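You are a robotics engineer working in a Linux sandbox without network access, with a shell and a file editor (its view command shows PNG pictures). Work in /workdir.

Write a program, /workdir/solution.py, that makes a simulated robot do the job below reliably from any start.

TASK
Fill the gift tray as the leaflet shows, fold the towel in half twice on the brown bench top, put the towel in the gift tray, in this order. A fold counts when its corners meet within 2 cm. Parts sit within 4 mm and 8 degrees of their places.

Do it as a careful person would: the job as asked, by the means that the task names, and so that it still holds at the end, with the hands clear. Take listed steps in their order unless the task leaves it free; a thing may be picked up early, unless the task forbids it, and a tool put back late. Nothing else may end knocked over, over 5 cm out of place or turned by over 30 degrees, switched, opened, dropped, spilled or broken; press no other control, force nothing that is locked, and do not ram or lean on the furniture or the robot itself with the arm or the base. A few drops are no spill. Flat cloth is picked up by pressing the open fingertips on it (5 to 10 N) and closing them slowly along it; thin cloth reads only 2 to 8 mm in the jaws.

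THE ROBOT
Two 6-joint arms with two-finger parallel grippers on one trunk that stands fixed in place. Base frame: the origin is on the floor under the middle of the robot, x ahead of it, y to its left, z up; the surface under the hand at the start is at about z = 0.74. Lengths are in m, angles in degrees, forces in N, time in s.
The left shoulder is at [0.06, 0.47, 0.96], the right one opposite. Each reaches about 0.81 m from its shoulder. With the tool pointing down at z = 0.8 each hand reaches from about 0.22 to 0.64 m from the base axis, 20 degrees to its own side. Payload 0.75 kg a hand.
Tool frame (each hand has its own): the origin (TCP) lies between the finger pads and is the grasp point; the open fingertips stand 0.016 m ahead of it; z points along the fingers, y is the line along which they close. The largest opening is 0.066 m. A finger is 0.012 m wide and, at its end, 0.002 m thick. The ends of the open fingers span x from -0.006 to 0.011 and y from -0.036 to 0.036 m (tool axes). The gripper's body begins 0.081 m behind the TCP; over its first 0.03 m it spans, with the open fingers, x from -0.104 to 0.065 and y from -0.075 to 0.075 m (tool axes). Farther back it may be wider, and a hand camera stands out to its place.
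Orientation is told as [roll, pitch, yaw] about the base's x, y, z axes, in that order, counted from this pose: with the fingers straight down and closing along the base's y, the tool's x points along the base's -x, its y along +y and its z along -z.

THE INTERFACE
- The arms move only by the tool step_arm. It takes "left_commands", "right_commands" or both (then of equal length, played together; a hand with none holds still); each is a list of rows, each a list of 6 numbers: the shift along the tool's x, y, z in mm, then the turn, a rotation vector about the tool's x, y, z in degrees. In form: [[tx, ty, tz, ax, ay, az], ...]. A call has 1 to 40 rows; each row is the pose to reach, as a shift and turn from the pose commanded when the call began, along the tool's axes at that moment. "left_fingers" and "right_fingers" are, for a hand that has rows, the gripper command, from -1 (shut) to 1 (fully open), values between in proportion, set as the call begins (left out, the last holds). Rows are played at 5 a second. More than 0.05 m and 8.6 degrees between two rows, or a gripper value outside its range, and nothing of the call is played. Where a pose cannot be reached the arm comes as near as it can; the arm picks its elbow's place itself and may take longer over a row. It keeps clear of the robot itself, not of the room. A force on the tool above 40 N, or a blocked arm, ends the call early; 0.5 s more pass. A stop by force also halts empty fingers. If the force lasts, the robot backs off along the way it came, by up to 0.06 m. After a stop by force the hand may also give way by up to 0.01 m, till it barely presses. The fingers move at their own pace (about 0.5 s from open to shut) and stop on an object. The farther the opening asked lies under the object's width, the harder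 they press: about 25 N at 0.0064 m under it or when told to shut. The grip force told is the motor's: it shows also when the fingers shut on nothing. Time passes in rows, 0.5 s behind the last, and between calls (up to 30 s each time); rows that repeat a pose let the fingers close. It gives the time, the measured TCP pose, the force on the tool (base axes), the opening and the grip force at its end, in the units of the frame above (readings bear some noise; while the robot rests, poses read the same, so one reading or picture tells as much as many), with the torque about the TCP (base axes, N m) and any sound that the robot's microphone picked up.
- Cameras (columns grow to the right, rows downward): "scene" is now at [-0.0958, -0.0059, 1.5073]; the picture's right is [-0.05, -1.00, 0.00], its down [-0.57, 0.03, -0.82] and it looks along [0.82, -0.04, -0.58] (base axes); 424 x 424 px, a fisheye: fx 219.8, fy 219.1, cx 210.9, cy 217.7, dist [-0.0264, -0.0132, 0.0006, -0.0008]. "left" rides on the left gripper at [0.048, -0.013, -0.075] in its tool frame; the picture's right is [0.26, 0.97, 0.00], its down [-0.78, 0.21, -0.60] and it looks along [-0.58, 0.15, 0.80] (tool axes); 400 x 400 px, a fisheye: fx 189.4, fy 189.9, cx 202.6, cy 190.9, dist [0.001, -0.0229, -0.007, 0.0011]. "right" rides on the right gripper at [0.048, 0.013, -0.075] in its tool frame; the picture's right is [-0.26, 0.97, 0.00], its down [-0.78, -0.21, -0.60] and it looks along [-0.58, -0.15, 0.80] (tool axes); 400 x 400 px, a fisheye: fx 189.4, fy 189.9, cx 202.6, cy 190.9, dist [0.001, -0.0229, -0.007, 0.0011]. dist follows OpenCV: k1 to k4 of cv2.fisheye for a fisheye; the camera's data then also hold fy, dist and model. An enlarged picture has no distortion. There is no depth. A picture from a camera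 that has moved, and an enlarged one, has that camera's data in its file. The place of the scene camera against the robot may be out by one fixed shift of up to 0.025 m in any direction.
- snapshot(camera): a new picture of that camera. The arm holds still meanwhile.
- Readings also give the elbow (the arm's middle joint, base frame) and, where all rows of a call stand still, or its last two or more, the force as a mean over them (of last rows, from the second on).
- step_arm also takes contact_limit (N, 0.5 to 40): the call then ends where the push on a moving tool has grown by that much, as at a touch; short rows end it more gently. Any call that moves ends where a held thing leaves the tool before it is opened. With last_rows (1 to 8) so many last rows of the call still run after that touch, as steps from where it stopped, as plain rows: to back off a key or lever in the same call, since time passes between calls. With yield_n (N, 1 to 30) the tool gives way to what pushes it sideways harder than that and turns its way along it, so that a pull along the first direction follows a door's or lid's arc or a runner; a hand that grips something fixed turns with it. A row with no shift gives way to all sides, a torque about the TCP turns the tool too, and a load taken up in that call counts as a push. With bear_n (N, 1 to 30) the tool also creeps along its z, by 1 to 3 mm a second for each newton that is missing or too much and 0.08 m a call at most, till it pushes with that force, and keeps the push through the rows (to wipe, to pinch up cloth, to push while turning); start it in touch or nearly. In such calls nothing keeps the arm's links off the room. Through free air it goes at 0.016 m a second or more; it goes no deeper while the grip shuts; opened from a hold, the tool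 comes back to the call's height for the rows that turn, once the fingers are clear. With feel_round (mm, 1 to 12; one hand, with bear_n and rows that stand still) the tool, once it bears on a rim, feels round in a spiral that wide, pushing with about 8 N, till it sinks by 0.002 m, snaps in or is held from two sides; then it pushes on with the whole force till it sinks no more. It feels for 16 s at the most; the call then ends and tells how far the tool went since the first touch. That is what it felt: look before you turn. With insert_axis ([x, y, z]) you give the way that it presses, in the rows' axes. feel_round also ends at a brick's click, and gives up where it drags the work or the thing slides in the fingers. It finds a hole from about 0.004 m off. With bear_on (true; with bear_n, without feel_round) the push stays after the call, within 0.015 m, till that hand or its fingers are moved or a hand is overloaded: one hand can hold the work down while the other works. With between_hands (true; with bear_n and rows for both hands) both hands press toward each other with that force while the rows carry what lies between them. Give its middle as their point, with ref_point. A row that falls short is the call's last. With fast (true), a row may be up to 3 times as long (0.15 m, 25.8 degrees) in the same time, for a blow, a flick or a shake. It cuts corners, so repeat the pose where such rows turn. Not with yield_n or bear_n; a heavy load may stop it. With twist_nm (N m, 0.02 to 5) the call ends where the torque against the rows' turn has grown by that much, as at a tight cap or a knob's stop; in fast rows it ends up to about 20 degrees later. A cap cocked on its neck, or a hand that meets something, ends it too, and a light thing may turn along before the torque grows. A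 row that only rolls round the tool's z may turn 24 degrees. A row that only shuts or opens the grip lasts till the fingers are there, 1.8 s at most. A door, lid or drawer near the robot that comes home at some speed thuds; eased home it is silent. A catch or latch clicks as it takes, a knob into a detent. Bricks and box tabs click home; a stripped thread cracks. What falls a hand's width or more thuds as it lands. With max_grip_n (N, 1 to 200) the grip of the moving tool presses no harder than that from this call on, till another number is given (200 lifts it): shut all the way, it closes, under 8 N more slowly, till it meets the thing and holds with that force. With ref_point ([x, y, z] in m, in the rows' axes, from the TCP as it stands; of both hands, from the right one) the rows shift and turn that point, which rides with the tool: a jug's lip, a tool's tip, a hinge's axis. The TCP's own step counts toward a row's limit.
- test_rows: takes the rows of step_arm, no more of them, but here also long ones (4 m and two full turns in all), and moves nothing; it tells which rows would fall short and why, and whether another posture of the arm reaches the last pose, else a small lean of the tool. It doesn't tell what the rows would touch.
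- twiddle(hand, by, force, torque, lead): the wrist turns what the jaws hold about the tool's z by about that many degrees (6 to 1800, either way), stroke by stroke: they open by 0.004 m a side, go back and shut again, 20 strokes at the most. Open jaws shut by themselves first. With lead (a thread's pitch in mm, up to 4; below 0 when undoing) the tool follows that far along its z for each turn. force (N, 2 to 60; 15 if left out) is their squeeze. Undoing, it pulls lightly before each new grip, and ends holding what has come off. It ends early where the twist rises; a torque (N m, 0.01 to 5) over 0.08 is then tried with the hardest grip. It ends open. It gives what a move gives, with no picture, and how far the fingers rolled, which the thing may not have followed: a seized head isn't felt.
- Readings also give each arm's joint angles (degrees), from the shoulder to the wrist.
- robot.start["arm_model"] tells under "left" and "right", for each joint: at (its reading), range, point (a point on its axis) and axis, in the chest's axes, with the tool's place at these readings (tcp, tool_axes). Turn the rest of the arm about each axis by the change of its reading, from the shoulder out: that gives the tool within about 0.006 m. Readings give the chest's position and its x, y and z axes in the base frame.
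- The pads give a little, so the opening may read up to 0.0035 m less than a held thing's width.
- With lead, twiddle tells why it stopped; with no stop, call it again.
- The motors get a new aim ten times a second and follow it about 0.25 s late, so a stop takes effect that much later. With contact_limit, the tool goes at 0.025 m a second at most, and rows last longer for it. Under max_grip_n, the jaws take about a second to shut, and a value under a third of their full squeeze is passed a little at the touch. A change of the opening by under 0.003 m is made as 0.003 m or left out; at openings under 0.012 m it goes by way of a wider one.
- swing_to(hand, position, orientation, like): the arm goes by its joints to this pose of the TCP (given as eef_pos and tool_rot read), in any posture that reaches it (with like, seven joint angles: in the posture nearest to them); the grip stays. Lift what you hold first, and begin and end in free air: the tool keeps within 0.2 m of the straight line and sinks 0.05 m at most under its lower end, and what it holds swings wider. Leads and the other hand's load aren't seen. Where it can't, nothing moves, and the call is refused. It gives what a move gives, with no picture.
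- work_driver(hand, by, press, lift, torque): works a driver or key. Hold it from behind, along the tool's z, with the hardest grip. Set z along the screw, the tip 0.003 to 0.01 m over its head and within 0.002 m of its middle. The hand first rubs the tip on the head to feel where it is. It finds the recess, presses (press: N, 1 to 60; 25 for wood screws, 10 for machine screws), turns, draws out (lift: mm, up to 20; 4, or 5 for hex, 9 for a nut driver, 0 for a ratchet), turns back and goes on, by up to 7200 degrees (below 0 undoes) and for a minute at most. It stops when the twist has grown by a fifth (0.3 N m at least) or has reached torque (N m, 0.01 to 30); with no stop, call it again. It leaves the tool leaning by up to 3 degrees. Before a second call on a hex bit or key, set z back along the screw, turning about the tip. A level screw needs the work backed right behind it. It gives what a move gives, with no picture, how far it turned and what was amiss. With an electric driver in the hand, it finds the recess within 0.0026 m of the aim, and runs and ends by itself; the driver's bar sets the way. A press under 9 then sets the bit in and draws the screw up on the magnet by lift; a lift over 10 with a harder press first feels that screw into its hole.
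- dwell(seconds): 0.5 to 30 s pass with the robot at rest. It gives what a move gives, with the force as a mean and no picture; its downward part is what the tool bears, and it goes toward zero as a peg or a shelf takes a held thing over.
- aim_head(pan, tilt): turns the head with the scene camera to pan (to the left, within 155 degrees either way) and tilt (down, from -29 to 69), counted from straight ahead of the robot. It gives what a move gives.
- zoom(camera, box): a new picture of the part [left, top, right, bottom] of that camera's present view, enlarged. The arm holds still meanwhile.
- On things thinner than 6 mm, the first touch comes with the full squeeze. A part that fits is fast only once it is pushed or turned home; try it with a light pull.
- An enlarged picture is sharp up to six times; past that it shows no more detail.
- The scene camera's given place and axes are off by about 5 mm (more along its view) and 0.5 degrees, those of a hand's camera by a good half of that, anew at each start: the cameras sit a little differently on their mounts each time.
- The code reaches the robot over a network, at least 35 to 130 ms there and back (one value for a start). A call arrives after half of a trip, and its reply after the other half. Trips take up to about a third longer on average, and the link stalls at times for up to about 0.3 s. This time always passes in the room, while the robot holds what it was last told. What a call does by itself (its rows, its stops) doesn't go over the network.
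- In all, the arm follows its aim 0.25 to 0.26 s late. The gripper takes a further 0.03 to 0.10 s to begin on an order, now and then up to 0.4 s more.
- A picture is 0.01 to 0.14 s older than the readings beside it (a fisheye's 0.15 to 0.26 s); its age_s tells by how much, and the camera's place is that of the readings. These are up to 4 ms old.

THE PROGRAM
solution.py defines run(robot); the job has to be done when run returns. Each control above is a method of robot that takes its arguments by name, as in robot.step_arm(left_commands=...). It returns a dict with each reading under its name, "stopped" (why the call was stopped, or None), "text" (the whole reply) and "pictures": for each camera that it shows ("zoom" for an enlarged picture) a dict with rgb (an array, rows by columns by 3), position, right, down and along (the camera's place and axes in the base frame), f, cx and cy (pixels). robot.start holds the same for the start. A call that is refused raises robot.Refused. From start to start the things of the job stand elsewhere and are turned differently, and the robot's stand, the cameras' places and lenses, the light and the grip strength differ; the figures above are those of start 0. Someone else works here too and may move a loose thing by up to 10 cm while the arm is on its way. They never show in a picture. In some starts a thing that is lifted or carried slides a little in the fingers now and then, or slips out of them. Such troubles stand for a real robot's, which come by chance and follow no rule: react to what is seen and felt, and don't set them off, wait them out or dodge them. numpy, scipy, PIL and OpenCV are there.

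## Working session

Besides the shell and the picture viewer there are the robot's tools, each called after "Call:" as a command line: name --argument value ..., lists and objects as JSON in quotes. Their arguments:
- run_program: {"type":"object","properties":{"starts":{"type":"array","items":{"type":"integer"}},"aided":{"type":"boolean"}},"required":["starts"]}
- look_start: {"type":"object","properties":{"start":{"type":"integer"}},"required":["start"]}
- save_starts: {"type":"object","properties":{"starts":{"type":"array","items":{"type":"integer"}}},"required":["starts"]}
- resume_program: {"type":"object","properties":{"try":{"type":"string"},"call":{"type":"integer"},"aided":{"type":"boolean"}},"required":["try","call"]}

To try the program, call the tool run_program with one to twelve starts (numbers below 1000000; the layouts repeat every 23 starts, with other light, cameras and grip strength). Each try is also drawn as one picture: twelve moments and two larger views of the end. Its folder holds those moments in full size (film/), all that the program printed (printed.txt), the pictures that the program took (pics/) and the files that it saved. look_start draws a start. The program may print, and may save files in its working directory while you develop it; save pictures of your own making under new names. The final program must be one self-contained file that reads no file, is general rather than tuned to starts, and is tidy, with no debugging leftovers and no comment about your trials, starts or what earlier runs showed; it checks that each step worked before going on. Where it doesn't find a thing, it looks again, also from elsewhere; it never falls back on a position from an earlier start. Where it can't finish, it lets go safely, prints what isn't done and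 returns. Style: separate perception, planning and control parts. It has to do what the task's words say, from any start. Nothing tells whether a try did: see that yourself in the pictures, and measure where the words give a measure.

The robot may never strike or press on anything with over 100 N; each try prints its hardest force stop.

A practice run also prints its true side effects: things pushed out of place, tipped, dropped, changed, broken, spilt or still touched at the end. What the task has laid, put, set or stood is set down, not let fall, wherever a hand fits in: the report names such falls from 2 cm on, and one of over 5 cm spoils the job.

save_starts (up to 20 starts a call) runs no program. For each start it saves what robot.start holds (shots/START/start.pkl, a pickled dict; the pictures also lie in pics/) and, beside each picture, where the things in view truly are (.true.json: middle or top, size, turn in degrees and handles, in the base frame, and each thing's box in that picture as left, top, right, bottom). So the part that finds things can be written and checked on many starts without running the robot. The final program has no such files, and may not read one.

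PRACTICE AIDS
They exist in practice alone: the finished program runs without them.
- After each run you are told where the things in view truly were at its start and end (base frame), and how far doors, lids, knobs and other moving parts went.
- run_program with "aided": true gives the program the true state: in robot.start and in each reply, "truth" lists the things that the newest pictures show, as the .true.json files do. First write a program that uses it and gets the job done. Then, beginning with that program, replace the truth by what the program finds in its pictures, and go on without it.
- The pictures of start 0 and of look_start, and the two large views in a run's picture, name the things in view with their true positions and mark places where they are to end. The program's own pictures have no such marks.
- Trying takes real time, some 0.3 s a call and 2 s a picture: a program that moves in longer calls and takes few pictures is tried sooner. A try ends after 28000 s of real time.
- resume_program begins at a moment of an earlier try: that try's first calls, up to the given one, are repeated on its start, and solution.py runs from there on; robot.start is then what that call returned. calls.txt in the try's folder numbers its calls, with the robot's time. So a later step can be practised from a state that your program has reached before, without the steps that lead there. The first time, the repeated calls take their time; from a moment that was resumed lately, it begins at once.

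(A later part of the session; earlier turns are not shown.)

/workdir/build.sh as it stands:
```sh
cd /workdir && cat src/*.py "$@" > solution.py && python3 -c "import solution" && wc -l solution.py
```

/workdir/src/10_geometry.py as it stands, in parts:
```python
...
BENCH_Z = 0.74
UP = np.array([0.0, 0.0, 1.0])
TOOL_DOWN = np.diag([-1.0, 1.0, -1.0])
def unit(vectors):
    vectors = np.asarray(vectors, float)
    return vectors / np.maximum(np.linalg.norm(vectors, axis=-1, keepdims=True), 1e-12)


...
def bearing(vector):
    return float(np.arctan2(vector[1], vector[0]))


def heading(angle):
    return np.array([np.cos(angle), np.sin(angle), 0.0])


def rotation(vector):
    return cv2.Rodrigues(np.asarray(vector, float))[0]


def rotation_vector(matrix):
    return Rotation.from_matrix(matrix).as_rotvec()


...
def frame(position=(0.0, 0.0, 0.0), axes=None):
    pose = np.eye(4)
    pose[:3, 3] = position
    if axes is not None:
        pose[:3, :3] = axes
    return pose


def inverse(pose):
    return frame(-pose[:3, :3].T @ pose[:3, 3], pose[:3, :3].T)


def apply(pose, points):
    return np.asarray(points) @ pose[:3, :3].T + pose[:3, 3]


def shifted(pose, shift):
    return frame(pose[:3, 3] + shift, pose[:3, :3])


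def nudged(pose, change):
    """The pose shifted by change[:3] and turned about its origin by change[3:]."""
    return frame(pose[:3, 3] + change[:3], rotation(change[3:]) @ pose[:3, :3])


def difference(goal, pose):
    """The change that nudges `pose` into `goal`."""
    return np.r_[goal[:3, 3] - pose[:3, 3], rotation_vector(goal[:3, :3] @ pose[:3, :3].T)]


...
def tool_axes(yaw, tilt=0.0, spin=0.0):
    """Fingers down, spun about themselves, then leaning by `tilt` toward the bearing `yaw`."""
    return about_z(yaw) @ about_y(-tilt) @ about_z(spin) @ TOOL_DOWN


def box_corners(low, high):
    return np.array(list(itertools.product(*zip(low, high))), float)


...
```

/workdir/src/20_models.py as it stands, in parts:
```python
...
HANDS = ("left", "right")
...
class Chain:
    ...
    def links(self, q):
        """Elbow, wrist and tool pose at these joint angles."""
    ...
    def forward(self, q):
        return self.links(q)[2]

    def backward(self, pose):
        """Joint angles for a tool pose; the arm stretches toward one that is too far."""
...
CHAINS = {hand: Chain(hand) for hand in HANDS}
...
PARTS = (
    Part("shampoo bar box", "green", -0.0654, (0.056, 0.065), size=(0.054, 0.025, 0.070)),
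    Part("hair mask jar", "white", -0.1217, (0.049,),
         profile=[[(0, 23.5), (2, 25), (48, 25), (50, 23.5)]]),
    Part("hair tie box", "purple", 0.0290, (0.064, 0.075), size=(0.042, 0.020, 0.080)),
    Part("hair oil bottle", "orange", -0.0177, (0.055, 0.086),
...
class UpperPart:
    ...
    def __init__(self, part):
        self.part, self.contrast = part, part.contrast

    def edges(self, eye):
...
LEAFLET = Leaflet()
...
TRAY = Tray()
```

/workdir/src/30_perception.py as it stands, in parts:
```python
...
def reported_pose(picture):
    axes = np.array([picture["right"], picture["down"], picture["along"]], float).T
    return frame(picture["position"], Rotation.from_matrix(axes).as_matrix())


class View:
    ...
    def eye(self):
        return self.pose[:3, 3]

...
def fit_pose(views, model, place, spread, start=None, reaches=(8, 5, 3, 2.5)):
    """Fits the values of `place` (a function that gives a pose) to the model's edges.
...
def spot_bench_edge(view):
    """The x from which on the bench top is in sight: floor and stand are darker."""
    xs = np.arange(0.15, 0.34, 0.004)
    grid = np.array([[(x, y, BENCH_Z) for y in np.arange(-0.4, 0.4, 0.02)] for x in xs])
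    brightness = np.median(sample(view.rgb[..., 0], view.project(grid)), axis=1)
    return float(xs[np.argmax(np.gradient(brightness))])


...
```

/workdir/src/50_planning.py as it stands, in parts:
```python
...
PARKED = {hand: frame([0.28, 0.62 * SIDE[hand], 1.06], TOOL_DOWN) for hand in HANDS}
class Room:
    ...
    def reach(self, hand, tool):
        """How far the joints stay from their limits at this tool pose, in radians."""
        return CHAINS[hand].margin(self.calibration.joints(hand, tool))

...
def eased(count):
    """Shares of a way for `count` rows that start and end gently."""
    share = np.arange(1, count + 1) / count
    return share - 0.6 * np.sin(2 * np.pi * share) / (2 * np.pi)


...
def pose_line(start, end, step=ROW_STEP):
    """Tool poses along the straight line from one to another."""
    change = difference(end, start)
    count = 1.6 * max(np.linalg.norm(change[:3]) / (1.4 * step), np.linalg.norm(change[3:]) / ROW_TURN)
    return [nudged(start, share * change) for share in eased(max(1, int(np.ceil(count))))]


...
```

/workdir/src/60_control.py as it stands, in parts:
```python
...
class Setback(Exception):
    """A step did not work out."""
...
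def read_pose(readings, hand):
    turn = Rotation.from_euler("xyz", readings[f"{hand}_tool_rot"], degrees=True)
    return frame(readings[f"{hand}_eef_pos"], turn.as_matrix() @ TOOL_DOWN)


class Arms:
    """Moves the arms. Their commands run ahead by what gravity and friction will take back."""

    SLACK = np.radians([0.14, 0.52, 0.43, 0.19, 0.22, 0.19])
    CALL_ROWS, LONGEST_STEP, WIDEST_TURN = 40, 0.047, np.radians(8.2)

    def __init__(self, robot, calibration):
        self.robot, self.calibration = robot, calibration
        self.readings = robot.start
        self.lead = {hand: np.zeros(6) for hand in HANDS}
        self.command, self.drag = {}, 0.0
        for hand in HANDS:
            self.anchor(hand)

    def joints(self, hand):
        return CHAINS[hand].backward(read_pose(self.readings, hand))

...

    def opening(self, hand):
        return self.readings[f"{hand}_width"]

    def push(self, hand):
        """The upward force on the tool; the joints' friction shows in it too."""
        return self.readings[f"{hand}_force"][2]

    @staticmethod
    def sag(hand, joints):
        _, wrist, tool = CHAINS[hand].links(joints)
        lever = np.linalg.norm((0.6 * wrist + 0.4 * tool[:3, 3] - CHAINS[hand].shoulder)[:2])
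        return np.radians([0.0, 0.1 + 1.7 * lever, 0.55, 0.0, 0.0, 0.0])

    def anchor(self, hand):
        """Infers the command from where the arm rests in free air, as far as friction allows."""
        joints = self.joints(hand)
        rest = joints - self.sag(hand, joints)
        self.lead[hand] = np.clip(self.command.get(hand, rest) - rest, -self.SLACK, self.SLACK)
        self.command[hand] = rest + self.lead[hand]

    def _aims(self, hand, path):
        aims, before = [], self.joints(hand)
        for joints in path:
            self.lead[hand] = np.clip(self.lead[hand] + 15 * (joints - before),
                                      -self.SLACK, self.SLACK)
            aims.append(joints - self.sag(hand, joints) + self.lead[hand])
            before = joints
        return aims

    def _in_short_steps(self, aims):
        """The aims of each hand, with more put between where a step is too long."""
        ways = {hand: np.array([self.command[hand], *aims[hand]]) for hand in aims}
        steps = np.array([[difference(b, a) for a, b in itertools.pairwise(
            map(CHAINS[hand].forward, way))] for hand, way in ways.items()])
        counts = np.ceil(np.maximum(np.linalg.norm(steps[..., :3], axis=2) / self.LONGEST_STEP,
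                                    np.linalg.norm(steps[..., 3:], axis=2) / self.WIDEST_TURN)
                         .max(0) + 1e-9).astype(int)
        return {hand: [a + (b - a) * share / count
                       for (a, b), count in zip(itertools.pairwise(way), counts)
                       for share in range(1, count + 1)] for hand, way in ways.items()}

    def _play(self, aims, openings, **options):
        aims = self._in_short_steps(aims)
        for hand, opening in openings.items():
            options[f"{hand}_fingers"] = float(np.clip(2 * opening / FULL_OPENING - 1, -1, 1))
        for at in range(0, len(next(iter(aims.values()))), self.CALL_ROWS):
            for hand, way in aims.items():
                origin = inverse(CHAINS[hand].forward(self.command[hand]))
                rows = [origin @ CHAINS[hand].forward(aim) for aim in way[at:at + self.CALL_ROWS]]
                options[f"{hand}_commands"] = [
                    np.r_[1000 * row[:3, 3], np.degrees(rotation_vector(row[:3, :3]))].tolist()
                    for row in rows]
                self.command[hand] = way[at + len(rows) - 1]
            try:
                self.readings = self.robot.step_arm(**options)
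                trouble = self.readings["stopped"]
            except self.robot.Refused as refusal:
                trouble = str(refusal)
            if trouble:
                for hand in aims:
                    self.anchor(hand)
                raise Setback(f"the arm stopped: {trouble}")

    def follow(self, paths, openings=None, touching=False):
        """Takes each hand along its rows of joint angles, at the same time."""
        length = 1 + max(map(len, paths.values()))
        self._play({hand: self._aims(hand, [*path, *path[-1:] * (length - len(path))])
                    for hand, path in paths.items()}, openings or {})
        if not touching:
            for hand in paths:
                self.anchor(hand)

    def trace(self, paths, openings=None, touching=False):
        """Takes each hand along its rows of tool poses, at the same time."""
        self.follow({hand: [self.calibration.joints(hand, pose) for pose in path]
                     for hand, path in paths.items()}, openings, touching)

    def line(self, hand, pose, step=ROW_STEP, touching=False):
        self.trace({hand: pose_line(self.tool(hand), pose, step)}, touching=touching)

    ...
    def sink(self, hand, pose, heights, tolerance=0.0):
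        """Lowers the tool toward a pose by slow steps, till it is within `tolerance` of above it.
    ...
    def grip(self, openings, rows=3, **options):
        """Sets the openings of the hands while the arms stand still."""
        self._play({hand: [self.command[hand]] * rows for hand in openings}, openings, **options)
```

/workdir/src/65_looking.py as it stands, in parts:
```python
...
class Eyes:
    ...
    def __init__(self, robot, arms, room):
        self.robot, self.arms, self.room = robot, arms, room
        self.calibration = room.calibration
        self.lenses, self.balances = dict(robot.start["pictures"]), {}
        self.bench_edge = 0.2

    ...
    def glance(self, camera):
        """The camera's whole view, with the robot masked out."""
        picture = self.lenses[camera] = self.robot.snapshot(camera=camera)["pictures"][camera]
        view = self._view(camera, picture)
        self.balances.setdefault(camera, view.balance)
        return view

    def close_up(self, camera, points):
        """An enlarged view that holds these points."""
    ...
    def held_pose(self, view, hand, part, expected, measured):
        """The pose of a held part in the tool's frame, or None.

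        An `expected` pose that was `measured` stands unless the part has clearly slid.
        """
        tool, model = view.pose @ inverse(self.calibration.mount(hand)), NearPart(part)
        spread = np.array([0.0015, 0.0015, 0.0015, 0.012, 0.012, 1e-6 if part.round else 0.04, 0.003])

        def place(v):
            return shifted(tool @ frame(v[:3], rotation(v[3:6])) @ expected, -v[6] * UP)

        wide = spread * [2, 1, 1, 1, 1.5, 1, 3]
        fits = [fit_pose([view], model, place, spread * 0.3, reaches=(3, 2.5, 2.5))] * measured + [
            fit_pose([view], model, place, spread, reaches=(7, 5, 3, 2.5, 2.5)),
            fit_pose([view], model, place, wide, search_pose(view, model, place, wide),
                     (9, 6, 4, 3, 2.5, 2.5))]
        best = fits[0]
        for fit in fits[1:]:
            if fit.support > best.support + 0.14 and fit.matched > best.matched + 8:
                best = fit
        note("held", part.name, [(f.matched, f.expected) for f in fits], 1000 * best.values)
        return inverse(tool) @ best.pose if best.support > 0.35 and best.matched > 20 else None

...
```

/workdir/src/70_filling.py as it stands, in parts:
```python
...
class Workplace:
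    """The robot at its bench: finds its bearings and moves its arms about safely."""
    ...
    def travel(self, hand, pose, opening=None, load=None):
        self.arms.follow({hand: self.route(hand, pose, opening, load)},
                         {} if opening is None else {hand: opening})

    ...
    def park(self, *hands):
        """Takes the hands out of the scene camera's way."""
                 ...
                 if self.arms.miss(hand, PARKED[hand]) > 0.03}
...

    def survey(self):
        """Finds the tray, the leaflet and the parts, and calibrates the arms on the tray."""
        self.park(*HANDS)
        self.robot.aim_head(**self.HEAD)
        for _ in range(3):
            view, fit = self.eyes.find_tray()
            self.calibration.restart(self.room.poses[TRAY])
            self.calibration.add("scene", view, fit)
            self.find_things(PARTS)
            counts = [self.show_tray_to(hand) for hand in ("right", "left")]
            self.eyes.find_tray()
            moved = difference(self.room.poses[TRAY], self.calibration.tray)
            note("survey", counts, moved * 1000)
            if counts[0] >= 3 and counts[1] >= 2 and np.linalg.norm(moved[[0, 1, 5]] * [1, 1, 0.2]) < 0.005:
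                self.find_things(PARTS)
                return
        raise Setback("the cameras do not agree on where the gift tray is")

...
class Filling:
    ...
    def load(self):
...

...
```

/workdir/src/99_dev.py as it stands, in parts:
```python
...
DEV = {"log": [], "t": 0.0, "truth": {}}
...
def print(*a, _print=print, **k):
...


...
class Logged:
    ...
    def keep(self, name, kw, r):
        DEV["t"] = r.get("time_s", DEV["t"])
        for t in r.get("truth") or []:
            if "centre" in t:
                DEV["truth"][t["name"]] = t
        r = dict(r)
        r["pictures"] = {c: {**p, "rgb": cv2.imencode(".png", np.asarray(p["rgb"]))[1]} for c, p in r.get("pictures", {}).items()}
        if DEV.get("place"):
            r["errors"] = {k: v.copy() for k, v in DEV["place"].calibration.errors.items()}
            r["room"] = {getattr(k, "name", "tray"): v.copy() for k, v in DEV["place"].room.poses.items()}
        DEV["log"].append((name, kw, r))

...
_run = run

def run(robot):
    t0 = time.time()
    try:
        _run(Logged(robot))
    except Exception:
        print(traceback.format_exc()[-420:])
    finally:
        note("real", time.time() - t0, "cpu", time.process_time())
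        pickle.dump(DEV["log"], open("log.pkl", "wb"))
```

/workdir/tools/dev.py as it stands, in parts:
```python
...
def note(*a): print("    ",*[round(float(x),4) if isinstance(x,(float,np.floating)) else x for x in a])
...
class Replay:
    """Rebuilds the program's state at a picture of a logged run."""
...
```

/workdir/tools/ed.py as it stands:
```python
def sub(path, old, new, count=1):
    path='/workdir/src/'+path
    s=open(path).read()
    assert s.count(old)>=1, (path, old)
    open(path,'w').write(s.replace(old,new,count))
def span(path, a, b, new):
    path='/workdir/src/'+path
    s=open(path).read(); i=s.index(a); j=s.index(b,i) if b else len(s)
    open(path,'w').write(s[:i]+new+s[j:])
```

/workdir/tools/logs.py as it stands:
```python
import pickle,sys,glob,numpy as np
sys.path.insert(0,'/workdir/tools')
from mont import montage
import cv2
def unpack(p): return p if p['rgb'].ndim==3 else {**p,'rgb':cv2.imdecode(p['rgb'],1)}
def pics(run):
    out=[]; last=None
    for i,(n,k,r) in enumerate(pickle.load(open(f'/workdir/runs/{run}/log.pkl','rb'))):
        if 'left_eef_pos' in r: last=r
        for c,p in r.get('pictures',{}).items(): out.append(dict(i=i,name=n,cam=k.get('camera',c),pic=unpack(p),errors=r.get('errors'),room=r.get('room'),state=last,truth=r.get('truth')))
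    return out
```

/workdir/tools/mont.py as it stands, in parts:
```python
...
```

View /workdir/view/a.png

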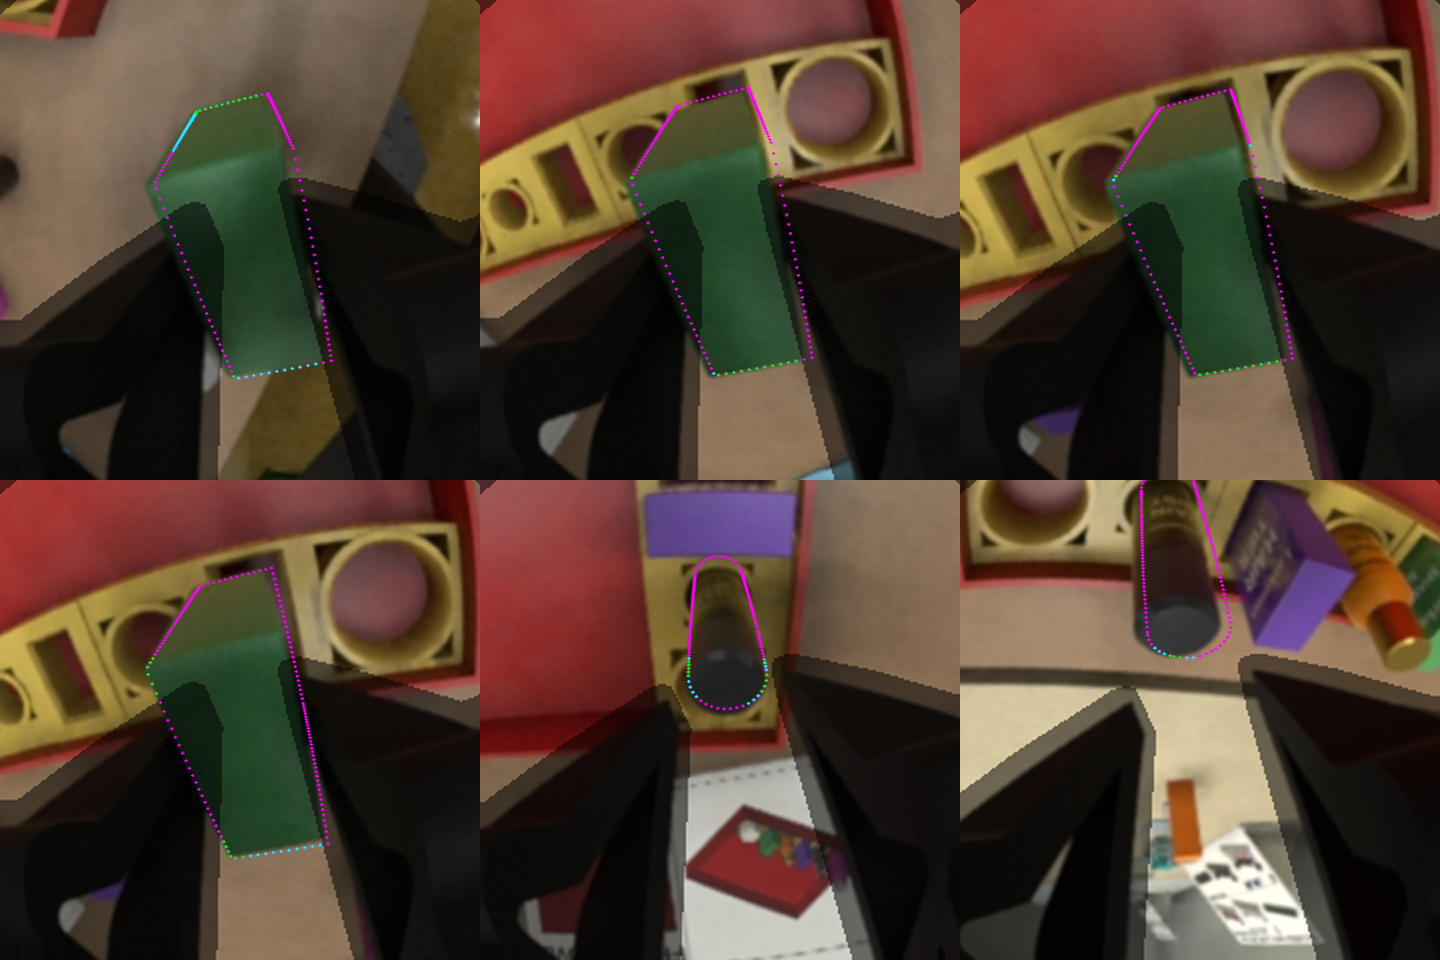

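```bash
cd /workdir && python3 - <<'EOF'
import pickle,glob
L=pickle.load(open('runs/010_start3/log.pkl','rb'))
for i in (41,43): print(L[i][2]['text'][:1300]); print(L[i][2].keys()); print()
EOF
grep -l swing_to runs/*/calls.txt; cat exp/lib.py | head -60; grep -n swing exp/*.py
```

```text
time_s: 97.8
left_eef_pos: [0.5994, 0.0206, 0.8248]
left_tool_rot: [1.9, -41.0, -47.1]
left_force: [2.9, 0.1, 4.4]
left_torque: [0.25, 0.18, -0.07]
left_width: 0.06
left_grasp_force: 0.2
left_joint angles: [38.8, 58.1, 0.0, 49.9, 6.9, 31.3, -12.3]
left_elbow: [0.2829, 0.291, 1.068]
right_eef_pos: [0.279, -0.6273, 1.062]
right_tool_rot: [-1.6, -0.4, -1.7]
right_force: [-0.3, -0.1, 0.7]
right_torque: [-0.05, 0.01, 0.04]
right_width: 0.0661
right_grasp_force: 0.1
right_joint angles: [-34.8, -17.8, 0.0, 108.2, -1.2, 88.3, -33.1]
right_elbow: [0.031, -0.45, 1.264]
left joints allow a turn about the tool's z of: [160.0, -180.0]
chest position: [-0.0001, -0.0001, 0.96]
chest axes: [[1.0, 0.0, 0.0], [0.0, 1.0, 0.0], [0.0, 0.0, 1.0]]
head pan, tilt: [-0.1, 50.1]
dict_keys(['stopped', 'text', 'time_s', 'left_eef_pos', 'left_tool_rot', 'left_force', 'left_torque', 'left_width', 'left_grasp_force', 'left_joint angles', 'left_elbow', 'right_eef_pos', 'right_tool_rot', 'right_force', 'right_torque', 'right_width', 'right_grasp_force', 'right_joint angles', 'right_elbow', "left joints allow a turn about the tool's z of", 'chest position', 'chest axes', 'head pan, tilt', 'truth', 'pictures', 'errors', 'room'])

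time_s: 102.0
left_eef_pos: [0.598, 0.021, 0.8837]
left_tool_rot: [2.1, -40.4, -47.3]
left_force: [5.8, -3.2, 1.7]
left_torque: [0.1, 0.22, -0.01]
left_width: 0.0
left_grasp_force: 25.1
left_joint angles: [38.9, 53.6, 0.0, 46.9, 5.4, 39.4, -10.7]
left_elbow: [0.275, 0.2959, 1.0901]
right_eef_pos: [0.279, -0.6273, 1.062]
right_tool_rot: [-1.6, -0.4, -1.7]
right_force: [-0.8, 0.2, -0.6]
right_torque: [0.01, 0.0, -0.02]
right_width: 0.0661
right_grasp_force: 0.0
right_joint angles: [-34.8, -17.8, 0.0, 108.2, -1.2, 88.3, -33.1]
right_elbow: [0.031, -0.45, 1.264]
left joints allow a turn about the tool's z of: [160.0, -180.0]
chest position: [-0.0001, -0.0001, 0.96]
chest axes: [[1.0, 0.0, 0.0], [0.0, 1.0, 0.0], [0.0, 0.0, 1.0]]
head pan, tilt: [-0.1, 50.1]
stopped in row 7 (left hand): the held thing left the tool; the commanded pose is now the measured one
dict_keys(['stopped', 'text', 'time_s', 'left_eef_pos', 'left_tool_rot', 'left_force', 'left_torque', 'left_width', 'left_grasp_force', 'left_joint angles', 'left_elbow', 'right_eef_pos', 'right_tool_rot', 'right_force', 'right_torque', 'right_width', 'right_grasp_force', 'right_joint angles', 'right_elbow', "left joints allow a turn about the tool's z of", 'chest position', 'chest axes', 'head pan, tilt', 'stopped in row 7 (left hand)', 'truth', 'pictures', 'errors', 'room'])

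runs/004_start0/calls.txt
runs/005_start0/calls.txt
runs/006_start0/calls.txt
runs/007_start1/calls.txt
runs/007_start2/calls.txt
runs/007_start3/calls.txt
runs/007_start4/calls.txt
import numpy as np, cv2, pickle, time, json
from scipy.spatial.transform import Rotation as Rot
R0=np.diag([-1.,1.,-1.])
def rpy2R(r): return Rot.from_euler('xyz',r,degrees=True).as_matrix()@R0
def R2rpy(R): return Rot.from_matrix(R@R0.T).as_euler('xyz',degrees=True)
def toolR(yaw,tilt=0,spin=0):
    return Rot.from_euler('ZYZ',[yaw,-tilt,spin],degrees=True).as_matrix()@R0
def project(p,P):
    d=np.atleast_2d(P)-p['position']; x,y,z=d@p['right'],d@p['down'],d@p['along']
    if p.get('model')=='fisheye':
        r=np.hypot(x,y)+1e-12; th=np.arctan2(r,z); k=p['dist']; td=th*(1+k[0]*th**2+k[1]*th**4+k[2]*th**6+k[3]*th**8)
        return np.c_[p['cx']+p['f']*td*x/r, p['cy']+p['fy']*td*y/r]
    return np.c_[p['cx']+p['f']*x/z,p['cy']+p['f']*y/z]
class Bot:
    def __init__(s,robot):
        s.r=robot; s.last=robot.start; s.log=[('start',{},robot.start)]; s.cmd={}; s.t0=time.time()
    def call(s,name,**kw):
        t=time.time(); r=getattr(s.r,name)(**kw); s.log.append((name,kw,r))
        if 'left_eef_pos' in r: s.last=r
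        r['real']=time.time()-t; r['cmd']={h:(v[0].copy(),v[1].copy()) for h,v in s.cmd.items()}
        return r
    def save(s): pickle.dump(s.log,open('log.pkl','wb'))
    def pose(s,h): return np.array(s.last[h+'_eef_pos']),rpy2R(s.last[h+'_tool_rot'])
    def swing(s,h,p,R):
        s.cmd[h]=(np.array(p,float),R)
        return s.call('swing_to',hand=h,position=[float(x) for x in p],orientation=[float(x) for x in R2rpy(R)])
    def rows(s,h,poses):
        p0,R0_=s.cmd[h]
        return [[float(v) for v in np.r_[R0_.T@(np.array(p)-p0)*1000,Rot.from_matrix(R0_.T@R).as_rotvec(degrees=True)]] for p,R in poses]
    def line(s,h,p,R=None,step=0.03,n=None,start=None):
        p0,Ra=start or s.cmd[h]; R=Ra if R is None else R; p=np.array(p,float)
        rv=Rot.from_matrix(Ra.T@R).as_rotvec()
        n=n or int(max(1,np.ceil(np.linalg.norm(p-p0)/step),np.ceil(np.degrees(np.linalg.norm(rv))/7)))
        return [(p0+(p-p0)*k/n,Ra@Rot.from_rotvec(rv*k/n).as_matrix()) for k in range(1,n+1)]
    def play(s,paths,fingers={},**kw):
        n=max(len(v) for v in paths.values())
        for h,v in paths.items():
            v=v+[v[-1]]*(n-len(v)); kw[h+'_commands']=s.rows(h,v); s.cmd[h]=v[-1]
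        for h,v in fingers.items(): kw[h+'_fingers']=v
        return s.call('step_arm',**kw)
    def move(s,h,p,R=None,step=0.03,f=None,hold=0,**kw):
        l=s.line(h,p,R,step); l+= [l[-1]]*hold
        return s.play({h:l},{} if f is None else {h:f},**kw)
    def grip(s,h,f,n=3,**kw): return s.play({h:[s.cmd[h]]*n},{h:f},**kw)
    def show(s,h,r=None,tag=''):
        r=r or s.last
        print(tag,'t',r['time_s'],'real %.1f'%r.get('real',0),'cmd',np.round(s.cmd[h][0],4),'pos',r[h+'_eef_pos'],'rot',r[h+'_tool_rot'],'F',r[h+'_force'],'w',r[h+'_width'],'g',r[h+'_grasp_force'],r['stopped'],list(r['pictures']))
    def snap(s,c='scene'): return s.call('snapshot',camera=c)['pictures'][c]
    def zoom(s,p,P,h,c='scene'):
        u,v=project(p,P)[0]
        return s.call('zoom',camera=c,box=[int(u-h),int(v-h),int(u+h),int(v+h)])
    def truth(s,name):
        for n,k,r in s.log[::-1]:
            for t in r.get('truth') or []:
                if t['name']==name and 'top' not in t: return t
SH={'left':np.array([0.06,0.47,0.96]),'right':np.array([0.06,-0.47,0.96])}; SG={'left':-1,'right':1}
L1,L2,L3,A0=0.30594,0.3,0.1997,np.arctan2(0.3,0.06)
def rx(a): return Rot.from_euler('x',a).as_matrix()
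def ry(a): return Rot.from_euler('y',a).as_matrix()
def rz(a): return Rot.from_euler('z',a).as_matrix()
exp/e1.py:4:        b.swing('left',[0.30,0.55,1.05],toolR(0))
exp/e1.py:5:        b.swing('right',[0.45,-0.40,0.95],toolR(0))
exp/e1.py:17:        b.swing('left',[g[0],g[1],0.90],R); b.show('left')
exp/e2.py:5:        b.swing('left',[0.30,0.55,1.05],toolR(0))
exp/e2.py:6:        b.swing('right',[0.30,-0.62,1.05],toolR(0))
exp/e2.py:11:        b.swing('right',[0.45,-0.40,0.98],toolR(0))
exp/e2.py:21:        b.move('right',[0.45,-0.35,1.0],toolR(10)) if len(b.line('right',[0.45,-0.35,1.0],toolR(10)))<40 else b.swing('right',[0.45,-0.35,1.0],toolR(10))
exp/e2.py:26:                b.swing(h,[x,y,0.93],toolR(yaw,tilt)); b.grip(h,1,n=1); b.snap(h); b.call('zoom',camera=h,box=[100,80,300,280])
exp/e2.py:27:            b.swing(h,[0.3,-0.55*SG[h],1.05],toolR(0))
exp/lib.py:24:    def swing(s,h,p,R):
exp/lib.py:26:        return s.call('swing_to',hand=h,position=[float(x) for x in p],orientation=[float(x) for x in R2rpy(R)])
```

```bash
cd /workdir && cat > tools/lagfit.py <<'EOF'
exec(open('/workdir/tools/dev.py').read())
np.set_printoptions(precision=2)
def levers(C,q):
    e,w,t=C.links(q); out=heading(C.sign*q[0]); 
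    tip=apply(t,[0,0,-0.10])
    return np.array([(e-C.shoulder)@out,(w-e)@out,(tip-w)@out]),t
for run in sys.argv[2:]:
  h=sys.argv[1]
  L=pickle.load(open(f'/workdir/runs/{run}/log.pkl','rb')); C=CHAINS[h]
  cmd0=read_pose(L[0][2],h); rel=np.eye(4); qp=C.backward(cmd0); D=[]
  for i,(n,k,r) in enumerate(L):
    if n!='step_arm' or h+'_commands' not in k: continue
    if r['stopped']: break
    x=k[h+'_commands'][-1]; rel=rel@frame(np.array(x[:3])/1000,rotation(np.radians(x[3:])))
    q=C.backward(read_pose(r,h)); f=r[h+'_force']
    if f[2]<7 and q[2]>np.radians(35): D.append((rel.copy(),q,q-qp,r[h+'_grasp_force']>10,len(k[h+'_commands'])))
    qp=q
  def res(p,full=False):
    c0=nudged(cmd0,p[:6]*.01); out=[]
    for rel,q,dq,load,n in D:
        lv,t=levers(C,q); lag=np.degrees(C.backward(c0@rel)-q); s=np.tanh(np.degrees(dq)/0.25)
        sag=np.array([0,p[6]*lv[0]+p[7]*lv[1]+p[8]*lv[2]+p[12]*load,p[9]*lv[1]+p[10]*lv[2]+p[13]*load,0,p[11]*lv[2],0])
        e=lag+sag-p[14:20]*s
        out.append(e*(np.abs(np.degrees(dq))>.3)*(n<14) if full else e*np.where((np.abs(np.degrees(dq))>.3)*(n<14),1,.3))
    return np.array(out) if full else np.r_[np.ravel(out),0.02*p]
  p=least_squares(res,np.zeros(20),loss='soft_l1',f_scale=.2).x; e=res(p,True)
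  c0=nudged(cmd0,p[:6]*.01)
  print(run,len(D),'cmd0',c0[:3,3]*1000,np.degrees(rotation_vector(c0[:3,:3]@TOOL_DOWN)),'B',p[:3]*10)
  print('  sag',p[6:9],p[9:11],p[11],'load',p[12:14],'delta',p[14:20],'rms',np.sqrt((e**2).sum(0)/(e!=0).sum(0)))
EOF
python3 tools/lagfit.py right 010_start2 010_start5 010_start7 009_start3;  python3 tools/lagfit.py left 010_start5
```

```text
010_start2 112 cmd0 [ 327.93 -130.03 1027.27] [0.16 0.11 0.19] B [0.83 0.67 7.67]
  sag [ 2.52  1.43 -0.89] [1.65 3.48] -2.2292793828516775 load [0.17 0.08] delta [0.06 0.74 0.35 0.09 0.09 0.01] rms [0.11 0.17 0.24 0.21 0.2  0.25]
010_start5 180 cmd0 [ 309.09 -171.75 1086.35] [ 0.16 -0.21  0.02] B [0.39 0.05 5.05]
  sag [ 2.5   1.55 -2.12] [1.8  1.03] 0.27333988431992495 load [0.08 0.01] delta [0.09 0.79 0.26 0.12 0.17 0.02] rms [0.1  0.18 0.26 0.23 0.25 0.23]
010_start7 113 cmd0 [ 369.97 -282.41 1079.6 ] [ 0.14 -0.01  0.14] B [ 0.37 -0.01  5.9 ]
  sag [2.25 1.62 1.68] [1.89 1.16] 1.1771774544527833 load [ 0.21 -0.07] delta [0.18 0.78 0.27 0.05 0.13 0.05] rms [0.06 0.2  0.21 0.17 0.21 0.23]
009_start3 34 cmd0 [ 369.12 -193.08 1043.18] [ 0.21 -0.37  0.36] B [-0.58  0.62  8.88]
  sag [ 3.64  2.42 -0.85] [0.61 3.06] 4.581947101788783 load [0.13 0.16] delta [0.16 0.79 0.45 0.11 0.26 0.12] rms [0.07 0.12 0.23 0.11 0.21 0.17]
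010_start5 7 cmd0 [ 335.97  105.09 1052.02] [-0.14 -0.32 -0.3 ] B [-0.53 -0.71  8.32]
  sag [4.07 1.1  0.48] [1.33 1.36] 1.5681815872967009 load [0. 0.] delta [ 0.02  0.99  0.26  0.1   0.2  -0.  ] rms [0.02 0.02 0.04 0.05 0.02 0.04]
```

```bash
cd /workdir && cat > /tmp/v.py <<'EOF'
exec(open('/workdir/tools/dev.py').read())
np.set_printoptions(precision=2)
for run in ('007_start2','007_start4'):
  L=pickle.load(open(f'/workdir/runs/{run}/log.pkl','rb')); n0=0
  for i,(n,k,r) in enumerate(L):
    if n in('swing_to','step_arm') and 'cmd' in r:
        h=k.get('hand','right' if 'right_commands' in k else 'left')
        if h!='right': continue
        C=CHAINS[h]; q=C.backward(read_pose(r,h)); qc=C.backward(frame(*r['cmd'][h])); n0+=1
        if n0<14: print(i,n,np.degrees(q).round(),np.degrees(qc-q+Arms.sag(h,q)))
EOF
python3 /tmp/v.py
```

```text
2 swing_to [-32. -13. 107.  -0.  87. -32.] [-0.22 -0.47  0.54  0.02 -0.1  -0.22]
12 swing_to [10.  9. 95.  0. 77. 10.] [-0.01  0.43 -0.24 -0.05 -0.28  0.2 ]
13 step_arm [  8.   5. 109. -17.  46.  39.] [-0.   -0.69  0.38 -0.54  0.08  0.51]
15 step_arm [ 22.  12. 104. -23.  62.  85.] [-0.1   0.46 -0.33  0.05  0.05 -0.28]
17 step_arm [ 21. -10. 135. -41.  29.  63.] [-0.28 -0.48  0.45  0.19 -0.32 -0.8 ]
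19 step_arm [ 27. -13. 141. -24.  39.  59.] [ 0.39  0.01  0.26 -0.05  0.29  0.48]
21 step_arm [ 27. -13. 141. -24.  39.  59.] [ 0.11  0.31 -0.01  0.    0.01  0.1 ]
22 step_arm [ 27. -13. 141. -24.  39.  59.] [-0.02  0.72 -0.54 -0.03 -0.17  0.07]
23 step_arm [ 27. -13. 140. -24.  39.  59.] [ 0.27  0.7  -0.42 -0.08 -0.06  0.3 ]
24 step_arm [ 28. -12. 140. -24.  39.  60.] [ 0.36  0.7  -0.39 -0.47  0.09  0.51]
25 step_arm [ 28. -12. 140. -25.  38.  61.] [ 0.18  0.61  0.05 -0.43 -0.26  0.31]
26 step_arm [ 28. -10. 140. -26.  36.  63.] [-0.05  0.71  0.6  -0.38 -0.53  0.05]
27 step_arm [ 28. -10. 140. -26.  36.  62.] [-0.03  0.    0.26 -0.06 -0.07 -0.09]
2 swing_to [-32. -13. 107.  -0.  87. -32.] [-0.22 -0.64  0.64  0.09 -0.33 -0.13]
12 swing_to [10.  9. 95.  0. 77. 10.] [ 0.07  0.52 -0.15 -0.04 -0.47  0.48]
13 step_arm [ 10.  19.  89. -15.  52.  36.] [ 0.03  0.44 -0.06 -0.2  -0.33  0.06]
15 step_arm [ 22.  28.  79. -22.  69.  80.] [ 0.06  0.69 -0.49 -0.04  0.29 -0.02]
17 step_arm [ 21.   5. 118. -36.  30.  55.] [-0.31 -0.79  0.55 -0.46 -0.59 -0.07]
19 step_arm [ 26.   3. 123. -23.  39.  55.] [ 0.07 -0.66  0.67 -0.01  0.14  0.23]
21 step_arm [ 26.   3. 123. -23.  39.  55.] [-0.09 -0.32  0.23  0.03  0.23 -0.07]
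22 step_arm [ 26.   3. 123. -22.  39.  54.] [-0.17  0.28 -0.38 -0.06  0.33  0.01]
23 step_arm [ 26.   3. 122. -22.  39.  54.] [ 0.1   0.42 -0.27 -0.07  0.35  0.24]
24 step_arm [ 27.   3. 122. -22.  40.  55.] [ 0.17  0.61 -0.39 -0.25  0.42  0.27]
25 step_arm [ 27.   4. 122. -23.  39.  55.] [ 0.19  0.73 -0.14 -0.21  0.06  0.35]
26 step_arm [ 27.   5. 123. -24.  37.  57.] [ 0.15  0.67  0.31 -0.2   0.05  0.21]
27 step_arm [ 27.   5. 123. -24.  37.  57.] [ 0.15  0.19 -0.03  0.14  0.52 -0.25]
```

```bash
cd /workdir && python3 - <<'EOF'
exec(open('/workdir/tools/ed.py').read())
span('60_control.py','    SLACK = np.radians','    def joints(self','''    SLACK = np.radians([0.12, 0.72, 0.33, 0.14, 0.18, 0.12])
    MOST_BIAS = np.radians([0.4, 0.8, 0.7, 0.7, 0.7, 0.7])
    CALL_ROWS, LONGEST_STEP, WIDEST_TURN = 40, 0.047, np.radians(8.2)

    def __init__(self, robot, calibration):
        self.robot, self.calibration = robot, calibration
        self.readings = robot.start
        self.lead, self.bias = ({hand: np.zeros(6) for hand in HANDS} for _ in range(2))
        self.command = {hand: self.joints(hand) - self.sag(hand, self.joints(hand)) for hand in HANDS}
        self.drag = 0.0

''')
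span('60_control.py','''    @staticmethod
    def sag(''','    def _in_short_steps','''    @staticmethod
    def sag(hand, joints):
        """How far the arm's own weight bends each joint."""
        chain = CHAINS[hand]
        elbow, wrist, tool = chain.links(joints)
        levers = (np.diff([chain.shoulder, elbow, wrist, apply(tool, [0.0, 0.0, -0.1])], axis=0)
                  @ heading(chain.sign * joints[0]))
        return np.radians([0.0, levers @ [2.4, 1.55, 0.8], levers @ [0.0, 1.75, 1.0], 0.0,
                           0.8 * levers[2], 0.0])

    def _learn(self, hand):
        """Splits how far the command leads an arm at rest into friction and a lasting bias."""
        joints = self.joints(hand)
        ahead = self.command[hand] + self.sag(hand, joints) - joints
        self.lead[hand] = np.clip(ahead - self.bias[hand], -self.SLACK, self.SLACK)
        self.bias[hand] = np.clip(ahead - self.lead[hand], -self.MOST_BIAS, self.MOST_BIAS)

    def _aims(self, hand, path):
        aims, before = [], self.joints(hand)
        for joints in path:
            self.lead[hand] = np.clip(self.lead[hand] + 8 * (joints - before), -self.SLACK, self.SLACK)
            self.bias[hand] *= np.exp(-np.abs(joints - before).max() / 0.4)
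            aims.append(joints - self.sag(hand, joints) + self.lead[hand] + self.bias[hand])
            before = joints
        return aims

    def swing(self, hand, pose):
        """Swings an arm to a pose in free air. From then on its command is known exactly."""
        joints = self.calibration.joints(hand, pose)
        aim = joints - self.sag(hand, joints)
        tool = CHAINS[hand].forward(aim)
        turn = Rotation.from_matrix(tool[:3, :3] @ TOOL_DOWN).as_euler("xyz", degrees=True)
        try:
            self.readings = self.robot.swing_to(hand=hand, position=tool[:3, 3].tolist(),
                                                orientation=turn.tolist())
        except self.robot.Refused:
            return
        self.command[hand] = self.joints(hand) if self.readings["stopped"] else aim
        self._learn(hand)

''')
span('60_control.py','''            for hand, way in aims.items():
                origin =''','    def follow(','''            for hand, way in aims.items():
                origin = inverse(CHAINS[hand].forward(self.command[hand]))
                rows = [origin @ CHAINS[hand].forward(aim) for aim in way[at:at + self.CALL_ROWS]]
                options[f"{hand}_commands"] = [
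                    np.r_[1000 * row[:3, 3], np.degrees(rotation_vector(row[:3, :3]))].tolist()
                    for row in rows]
            try:
                self.readings = self.robot.step_arm(**options)
            except self.robot.Refused as refusal:
                raise Setback(f"a move was refused: {refusal}") from None
            trouble = self.readings["stopped"]
            for hand, way in aims.items():
                self.command[hand] = (self.joints(hand) if trouble or "bear_n" in options
                                      else way[:at + self.CALL_ROWS][-1])
            if trouble:
                raise Setback(f"the arm {trouble}")

''')
sub('60_control.py','''            for hand in paths:
                self.anchor(hand)''','''            for hand in paths:
                self._learn(hand)''')
sub('70_filling.py','''        self.park(*HANDS)
        self.robot.aim_head''','''        for hand in HANDS:
            self.arms.swing(hand, PARKED[hand])
        self.park(*HANDS)
        self.robot.aim_head''')
sub('20_models.py','''        self.part, self.contrast = part, part.contrast
''','''        self.part, self.contrast = part, functools.partial(part.contrast, trust=0.4)
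''')
span('65_looking.py','''        spread = np.array([0.0015, 0.0015, 0.0015, 0.012''','''        note("held"''','''        spread = np.array([0.002, 0.0015, 0.0015, 0.012, 0.012, 1e-6 if part.round else 0.04, 0.0])
        spread = spread * (0.2 if measured else 1.0) + [0, 0, 0, 0, 0, 0, 0.005]

        def place(v):
            return shifted(tool @ frame(v[:3], rotation(v[3:6])) @ expected, -v[6] * UP)

        fits = [fit_pose([view], model, place, spread, [0, 0, 0, 0, 0, 0, slide], (5, 4, 3, 2.5, 2.5))
                for slide in (0.0, 0.005, 0.01, 0.016)]
        best = max(fits, key=lambda fit: fit.support - 8 * abs(fit.values[6]))
        if measured and abs(best.values[6]) < 0.0015:
            best.pose = tool @ expected
''')
EOF
cat > tools/mkres.py <<'EOF'
# mkres.py run:call ... -> src/98_resume.py with the program's state at these calls
import sys,pickle,base64,zlib
exec(open('/workdir/tools/dev.py').read())
S={}
for a in sys.argv[1:]:
    run,call=a.split(':'); L=pickle.load(open(f'/workdir/runs/{run}/log.pkl','rb'))
    base=L[0][2].get('base')
    r=L[int(call)-(base['call'] if base else 0)][2]
    mounts=base['mounts'] if base else {h:inverse(read_pose(L[0][2],h))@reported_pose(L[0][2]['pictures'][h]) for h in HANDS}
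    if base: bal=base['balances']
    else: R=Replay(run); bal=R.bal
    S[(r['time_s'],tuple(r['left_eef_pos']))]=dict(errors=r['errors'],room=r['room'],mounts=mounts,balances=bal,call=int(call),command=r.get('command'),extra=r.get('extra'))
open('/workdir/src/98_resume.py','w').write('\n\nimport base64, pickle\nRESUME = pickle.loads(base64.b64decode(%r))\n'%base64.b64encode(pickle.dumps(S)).decode())
print(list(S))
EOF
python3 - <<'EOF'
exec(open('/workdir/tools/ed.py').read())
sub('99_dev.py','''            r["room"] =''','''            r["command"] = {k: v.copy() for k, v in DEV["place"].arms.command.items()}
            r["room"] =''')
sub('99_dev.py','''def run(robot):
    t0 = time.time()
    try:
        _run(Logged(robot))''','''def resumed(robot):
    state = RESUME[(robot.start["time_s"], tuple(robot.start["left_eef_pos"]))]
    DEV["log"][0][2]["base"] = state
    robot.start = {**robot.start, "pictures": {c: robot.snapshot(camera=c)["pictures"][c] for c in ("scene", *HANDS)}}
    place = Workplace(robot)
    place.calibration.mounts, place.calibration.errors = state["mounts"], state["errors"]
    named = {"tray": TRAY, **{p.name: p for p in (*PARTS, LEAFLET)}}
    place.room.poses = {named[k]: v for k, v in state["room"].items() if k in named}
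    place.eyes.balances = dict(state["balances"])
    place.eyes.bench_edge = spot_bench_edge(place.eyes.glance("scene"))
    return place


def run(robot):
    t0 = time.time()
    try:
        if robot.start["time_s"] > 1:
            experiment(resumed(Logged(robot)))
        else:
            _run(Logged(robot))''')
EOF
for s in 2 3 5 7; do tail -3 runs/010_start$s/calls.txt | cut -c1-100; done
```

```text
186 334.2 s snapshot
187 337.5 s step_arm
188 337.6 s snapshot
227 424.3 s snapshot
228 431.6 s step_arm
229 431.7 s snapshot
295 495.1 s snapshot
296 501.7 s step_arm
297 501.8 s snapshot
211 385.0 s snapshot
212 389.3 s step_arm
213 389.4 s snapshot
```

```bash
cd /workdir && python3 tools/mkres.py 010_start2:188 010_start3:229 010_start5:297 010_start7:213 && cat > exp/tlib.py <<'EOF'


def corners():
    return np.array(DEV["truth"]["towel"]["own_corners"] if "own_corners" in DEV["truth"]["towel"] else [v for k, v in DEV["truth"]["towel"].items() if "corner" in k][0])


def look(place, tag="", box=((0.24, -0.15, 0.74), (0.66, 0.55, 0.8))):
    place.eyes.close_up("scene", box_corners(*box))
    t = DEV["truth"]["towel"]
    note("LOOK", tag, (corners() * 1000).round().astype(int).tolist(), {k: v for k, v in t.items() if k not in ("name", "box") and "corner" not in k})


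def tip_pose(point, axes):
    """tool pose whose fingertips' lowest edge is at point"""
    tips = np.array([[0.010, 0, 0.016], [-0.004, 0, 0.018]]) @ axes.T
    low = tips[np.argmin(tips[:, 2])]
    mid = tips.mean(0)
    return frame(point - [mid[0], mid[1], low[2]], axes)


def pinch(place, hand, point, axes, opening=0.036, force=7):
    arms = place.arms
    pose = tip_pose(np.array([point[0], point[1], BENCH_Z]), axes)
    note("reach", np.degrees(place.room.reach(hand, pose)))
    place.travel(hand, shifted(pose, 0.06 * UP), opening)
    place.eyes.glance(hand)
    arms.sink(hand, pose, (0.04, 0.022, 0.014))
    down = (axes.T @ -UP).tolist()
    arms.grip({hand: opening}, 5, bear_n=force, insert_axis=down)
    note("pressed", 1000 * difference(arms.tool(hand), pose), arms.readings[hand + "_force"])
    for share in (0.66, 0.33, 0.0):
        arms.grip({hand: opening * share}, 3, bear_n=force, insert_axis=down)
    note("pinched", arms.opening(hand), 1000 * difference(arms.tool(hand), pose), arms.readings[hand + "_force"])
    arms.line(hand, shifted(pose, 0.03 * UP), 0.01)
    note("lifted", arms.opening(hand))
    place.eyes.glance(hand)


def both(place, goals, step=0.02):
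    """goals: hand -> list of (point, axes); straight legs played together"""
    arms = place.arms
    now = {h: arms.tool(h) for h in goals}
    paths = {h: [] for h in goals}
    for legs in zip(*goals.values()):
        ends = {h: tip_pose(np.array(p, float), a) for h, (p, a) in zip(goals, legs)}
        n = max(len(pose_line(now[h], ends[h], step)) for h in goals)
        for h in goals:
            paths[h] += [nudged(now[h], s * difference(ends[h], now[h])) for s in eased(n)]
        now = ends
    note("margins", [round(np.degrees(min(place.room.reach(h, p) for p in paths[h]))) for h in goals])
    arms.trace(paths)
    note("at", [(arms.opening(h), arms.readings[h + "_force"], (1000 * (arms.tool(h) - now[h])[:3, 3]).round().tolist()) for h in goals])


rad = np.radians
EOF
cat > exp/t1.py <<'EOF'


def experiment(place):
    arms = place.arms
    for hand in HANDS:
        arms.swing(hand, PARKED[hand])
    look(place, "start")
    c = corners()
    AR, AL = tool_axes(rad(55), rad(45)), tool_axes(rad(-45), 0)
    d4 = unit(unit(c[2] - c[3]) + unit(c[0] - c[3]))
    pinch(place, "right", c[3] + 0.025 * d4, AR)
    look(place, "right pinched")
    c = corners()
    d1 = unit((np.array(DEV["truth"]["towel"]["centre"]) - c[0]) * [1, 1, 0])
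    pinch(place, "left", c[0] + 0.025 * d1, tool_axes(bearing(d1), 0))
    look(place, "left pinched")
    both(place, {"left": [((0.33, 0.43, 0.90), AL)], "right": [((0.33, 0.10, 0.90), AR)]})
    look(place, "half up", ((0.24, -0.15, 0.74), (0.66, 0.55, 1.0)))
    both(place, {"left": [((0.36, 0.42, 1.05), AL)], "right": [((0.36, 0.02, 1.05), AR)]})
    look(place, "up", ((0.24, -0.15, 0.74), (0.66, 0.55, 1.05)))
    for y in (0.0, -0.015, -0.03):
        both(place, {"left": [((0.36, 0.42, 1.05), AL)], "right": [((0.36, y, 1.05), AR)]})
        look(place, "up", ((0.24, -0.15, 0.74), (0.66, 0.55, 1.05)))
    both(place, {"left": [((0.31, 0.42, 0.99), AL), ((0.53, 0.42, 0.77), AL)], "right": [((0.31, -0.03, 0.99), AR), ((0.53, -0.03, 0.77), AR)]})
    look(place, "laid")
EOF
sh build.sh exp/tlib.py exp/t1.py; python3 -c "
import pickle
L=pickle.load(open('runs/010_start2/log.pkl','rb')); print([t for t in L[-1][2]['truth'] if t['name']=='towel'])"
```

```text
[{'name': 'towel', 'centre': [0.404, 0.303, 0.757], 'corners': [[0.321, 0.422, 0.743], [0.3, 0.17, 0.743], [0.549, 0.191, 0.743], [0.437, 0.381, 0.769]], 'top_z': 0.794, 'own_corners': [[0.321, 0.422, 0.743], [0.415, 0.323, 0.743], [0.549, 0.191, 0.743], [0.3, 0.17, 0.743]], 'lies_open': 0.36}]Traceback (most recent call last):
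  File "/workdir/tools/mkres.py", line 12, in <module>
    S[(r['time_s'],tuple(r['left_eef_pos']))]=dict(errors=r['errors'],room=r['room'],mounts=mounts,balances=bal,call=int(call),command=r.get('command'),extra=r.get('extra'))
       ~^^^^^^^^^^
KeyError: 'time_s'
cat: exp/tlib.py: No such file or directory
```

Call:
resume_program --try "010_start2" --call 188 --aided true

```text
start 2: the program ran to its end; ended at 338 s after 0 calls; force stops 0; side effects: none; picture: runs/011_start2/film.png
truly, at the start (base frame, m): gift tray middle [0.449, -0.286, 0.76], turned 91.0 degrees; hair mask jar middle [0.4, -0.053, 0.765], turned 105.0 degrees; shampoo bar box middle [0.33, -0.08, 0.775], turned -94.0 degrees; hair oil bottle middle [0.508, -0.047, 0.785], turned -54.0 degrees; hair tie box middle [0.509, 0.024, 0.78], turned 73.0 degrees; hair mist bottle middle [0.579, -0.033, 0.789], turned -60.0 degrees; conditioner bottle middle [0.283, 0.023, 0.799], turned -172.0 degrees; towel middle [0.404, 0.303, 0.757], its own corners [[0.321, 0.422, 0.743], [0.415, 0.323, 0.743], [0.549, 0.191, 0.743], [0.3, 0.17, 0.743]], 36% lying open; brown bench top top [0.605, 0.02, 0.74], turned -90.0 degrees; gift tray top [0.449, -0.253, 0.744], turned 91.0 degrees
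truly, at the end (base frame, m): gift tray middle [0.451, -0.285, 0.76], turned 91.0 degrees; hair mask jar middle [0.575, -0.372, 0.769], turned 90.0 degrees; shampoo bar box middle [0.518, -0.372, 0.779], turned -89.0 degrees; hair oil bottle middle [0.47, -0.373, 0.789], turned -100.0 degrees; hair tie box middle [0.423, -0.374, 0.784], turned 91.0 degrees; hair mist bottle middle [0.378, -0.374, 0.793], turned -134.0 degrees; conditioner bottle middle [0.325, -0.375, 0.803], turned 144.0 degrees; towel middle [0.404, 0.303, 0.757], its own corners [[0.321, 0.422, 0.743], [0.415, 0.323, 0.743], [0.549, 0.191, 0.743], [0.3, 0.17, 0.743]], 36% lying open; brown bench top top [0.605, 0.02, 0.74], turned -90.0 degrees; gift tray top [0.451, -0.252, 0.744], turned 91.0 degrees; sun fluid box middle [0.535, -0.82, 0.789], turned -75.0 degrees; wide lock lid middle [0.45, -0.895, 0.757], turned -99.0 degrees
Traceback (most recent call last):
  File "solution.py", line 1980, in run
    experiment(resumed(Logged(robot)))
               ~~~~~~~^^^^^^^^^^^^^^^
  File "solution.py", line 1964, in resumed
    state = RESUME[(robot.start["time_s"], tuple(robot.start["left_eef_pos"]))]
            ^^^^^^
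NameError: name 'RESUME' is not defined
```

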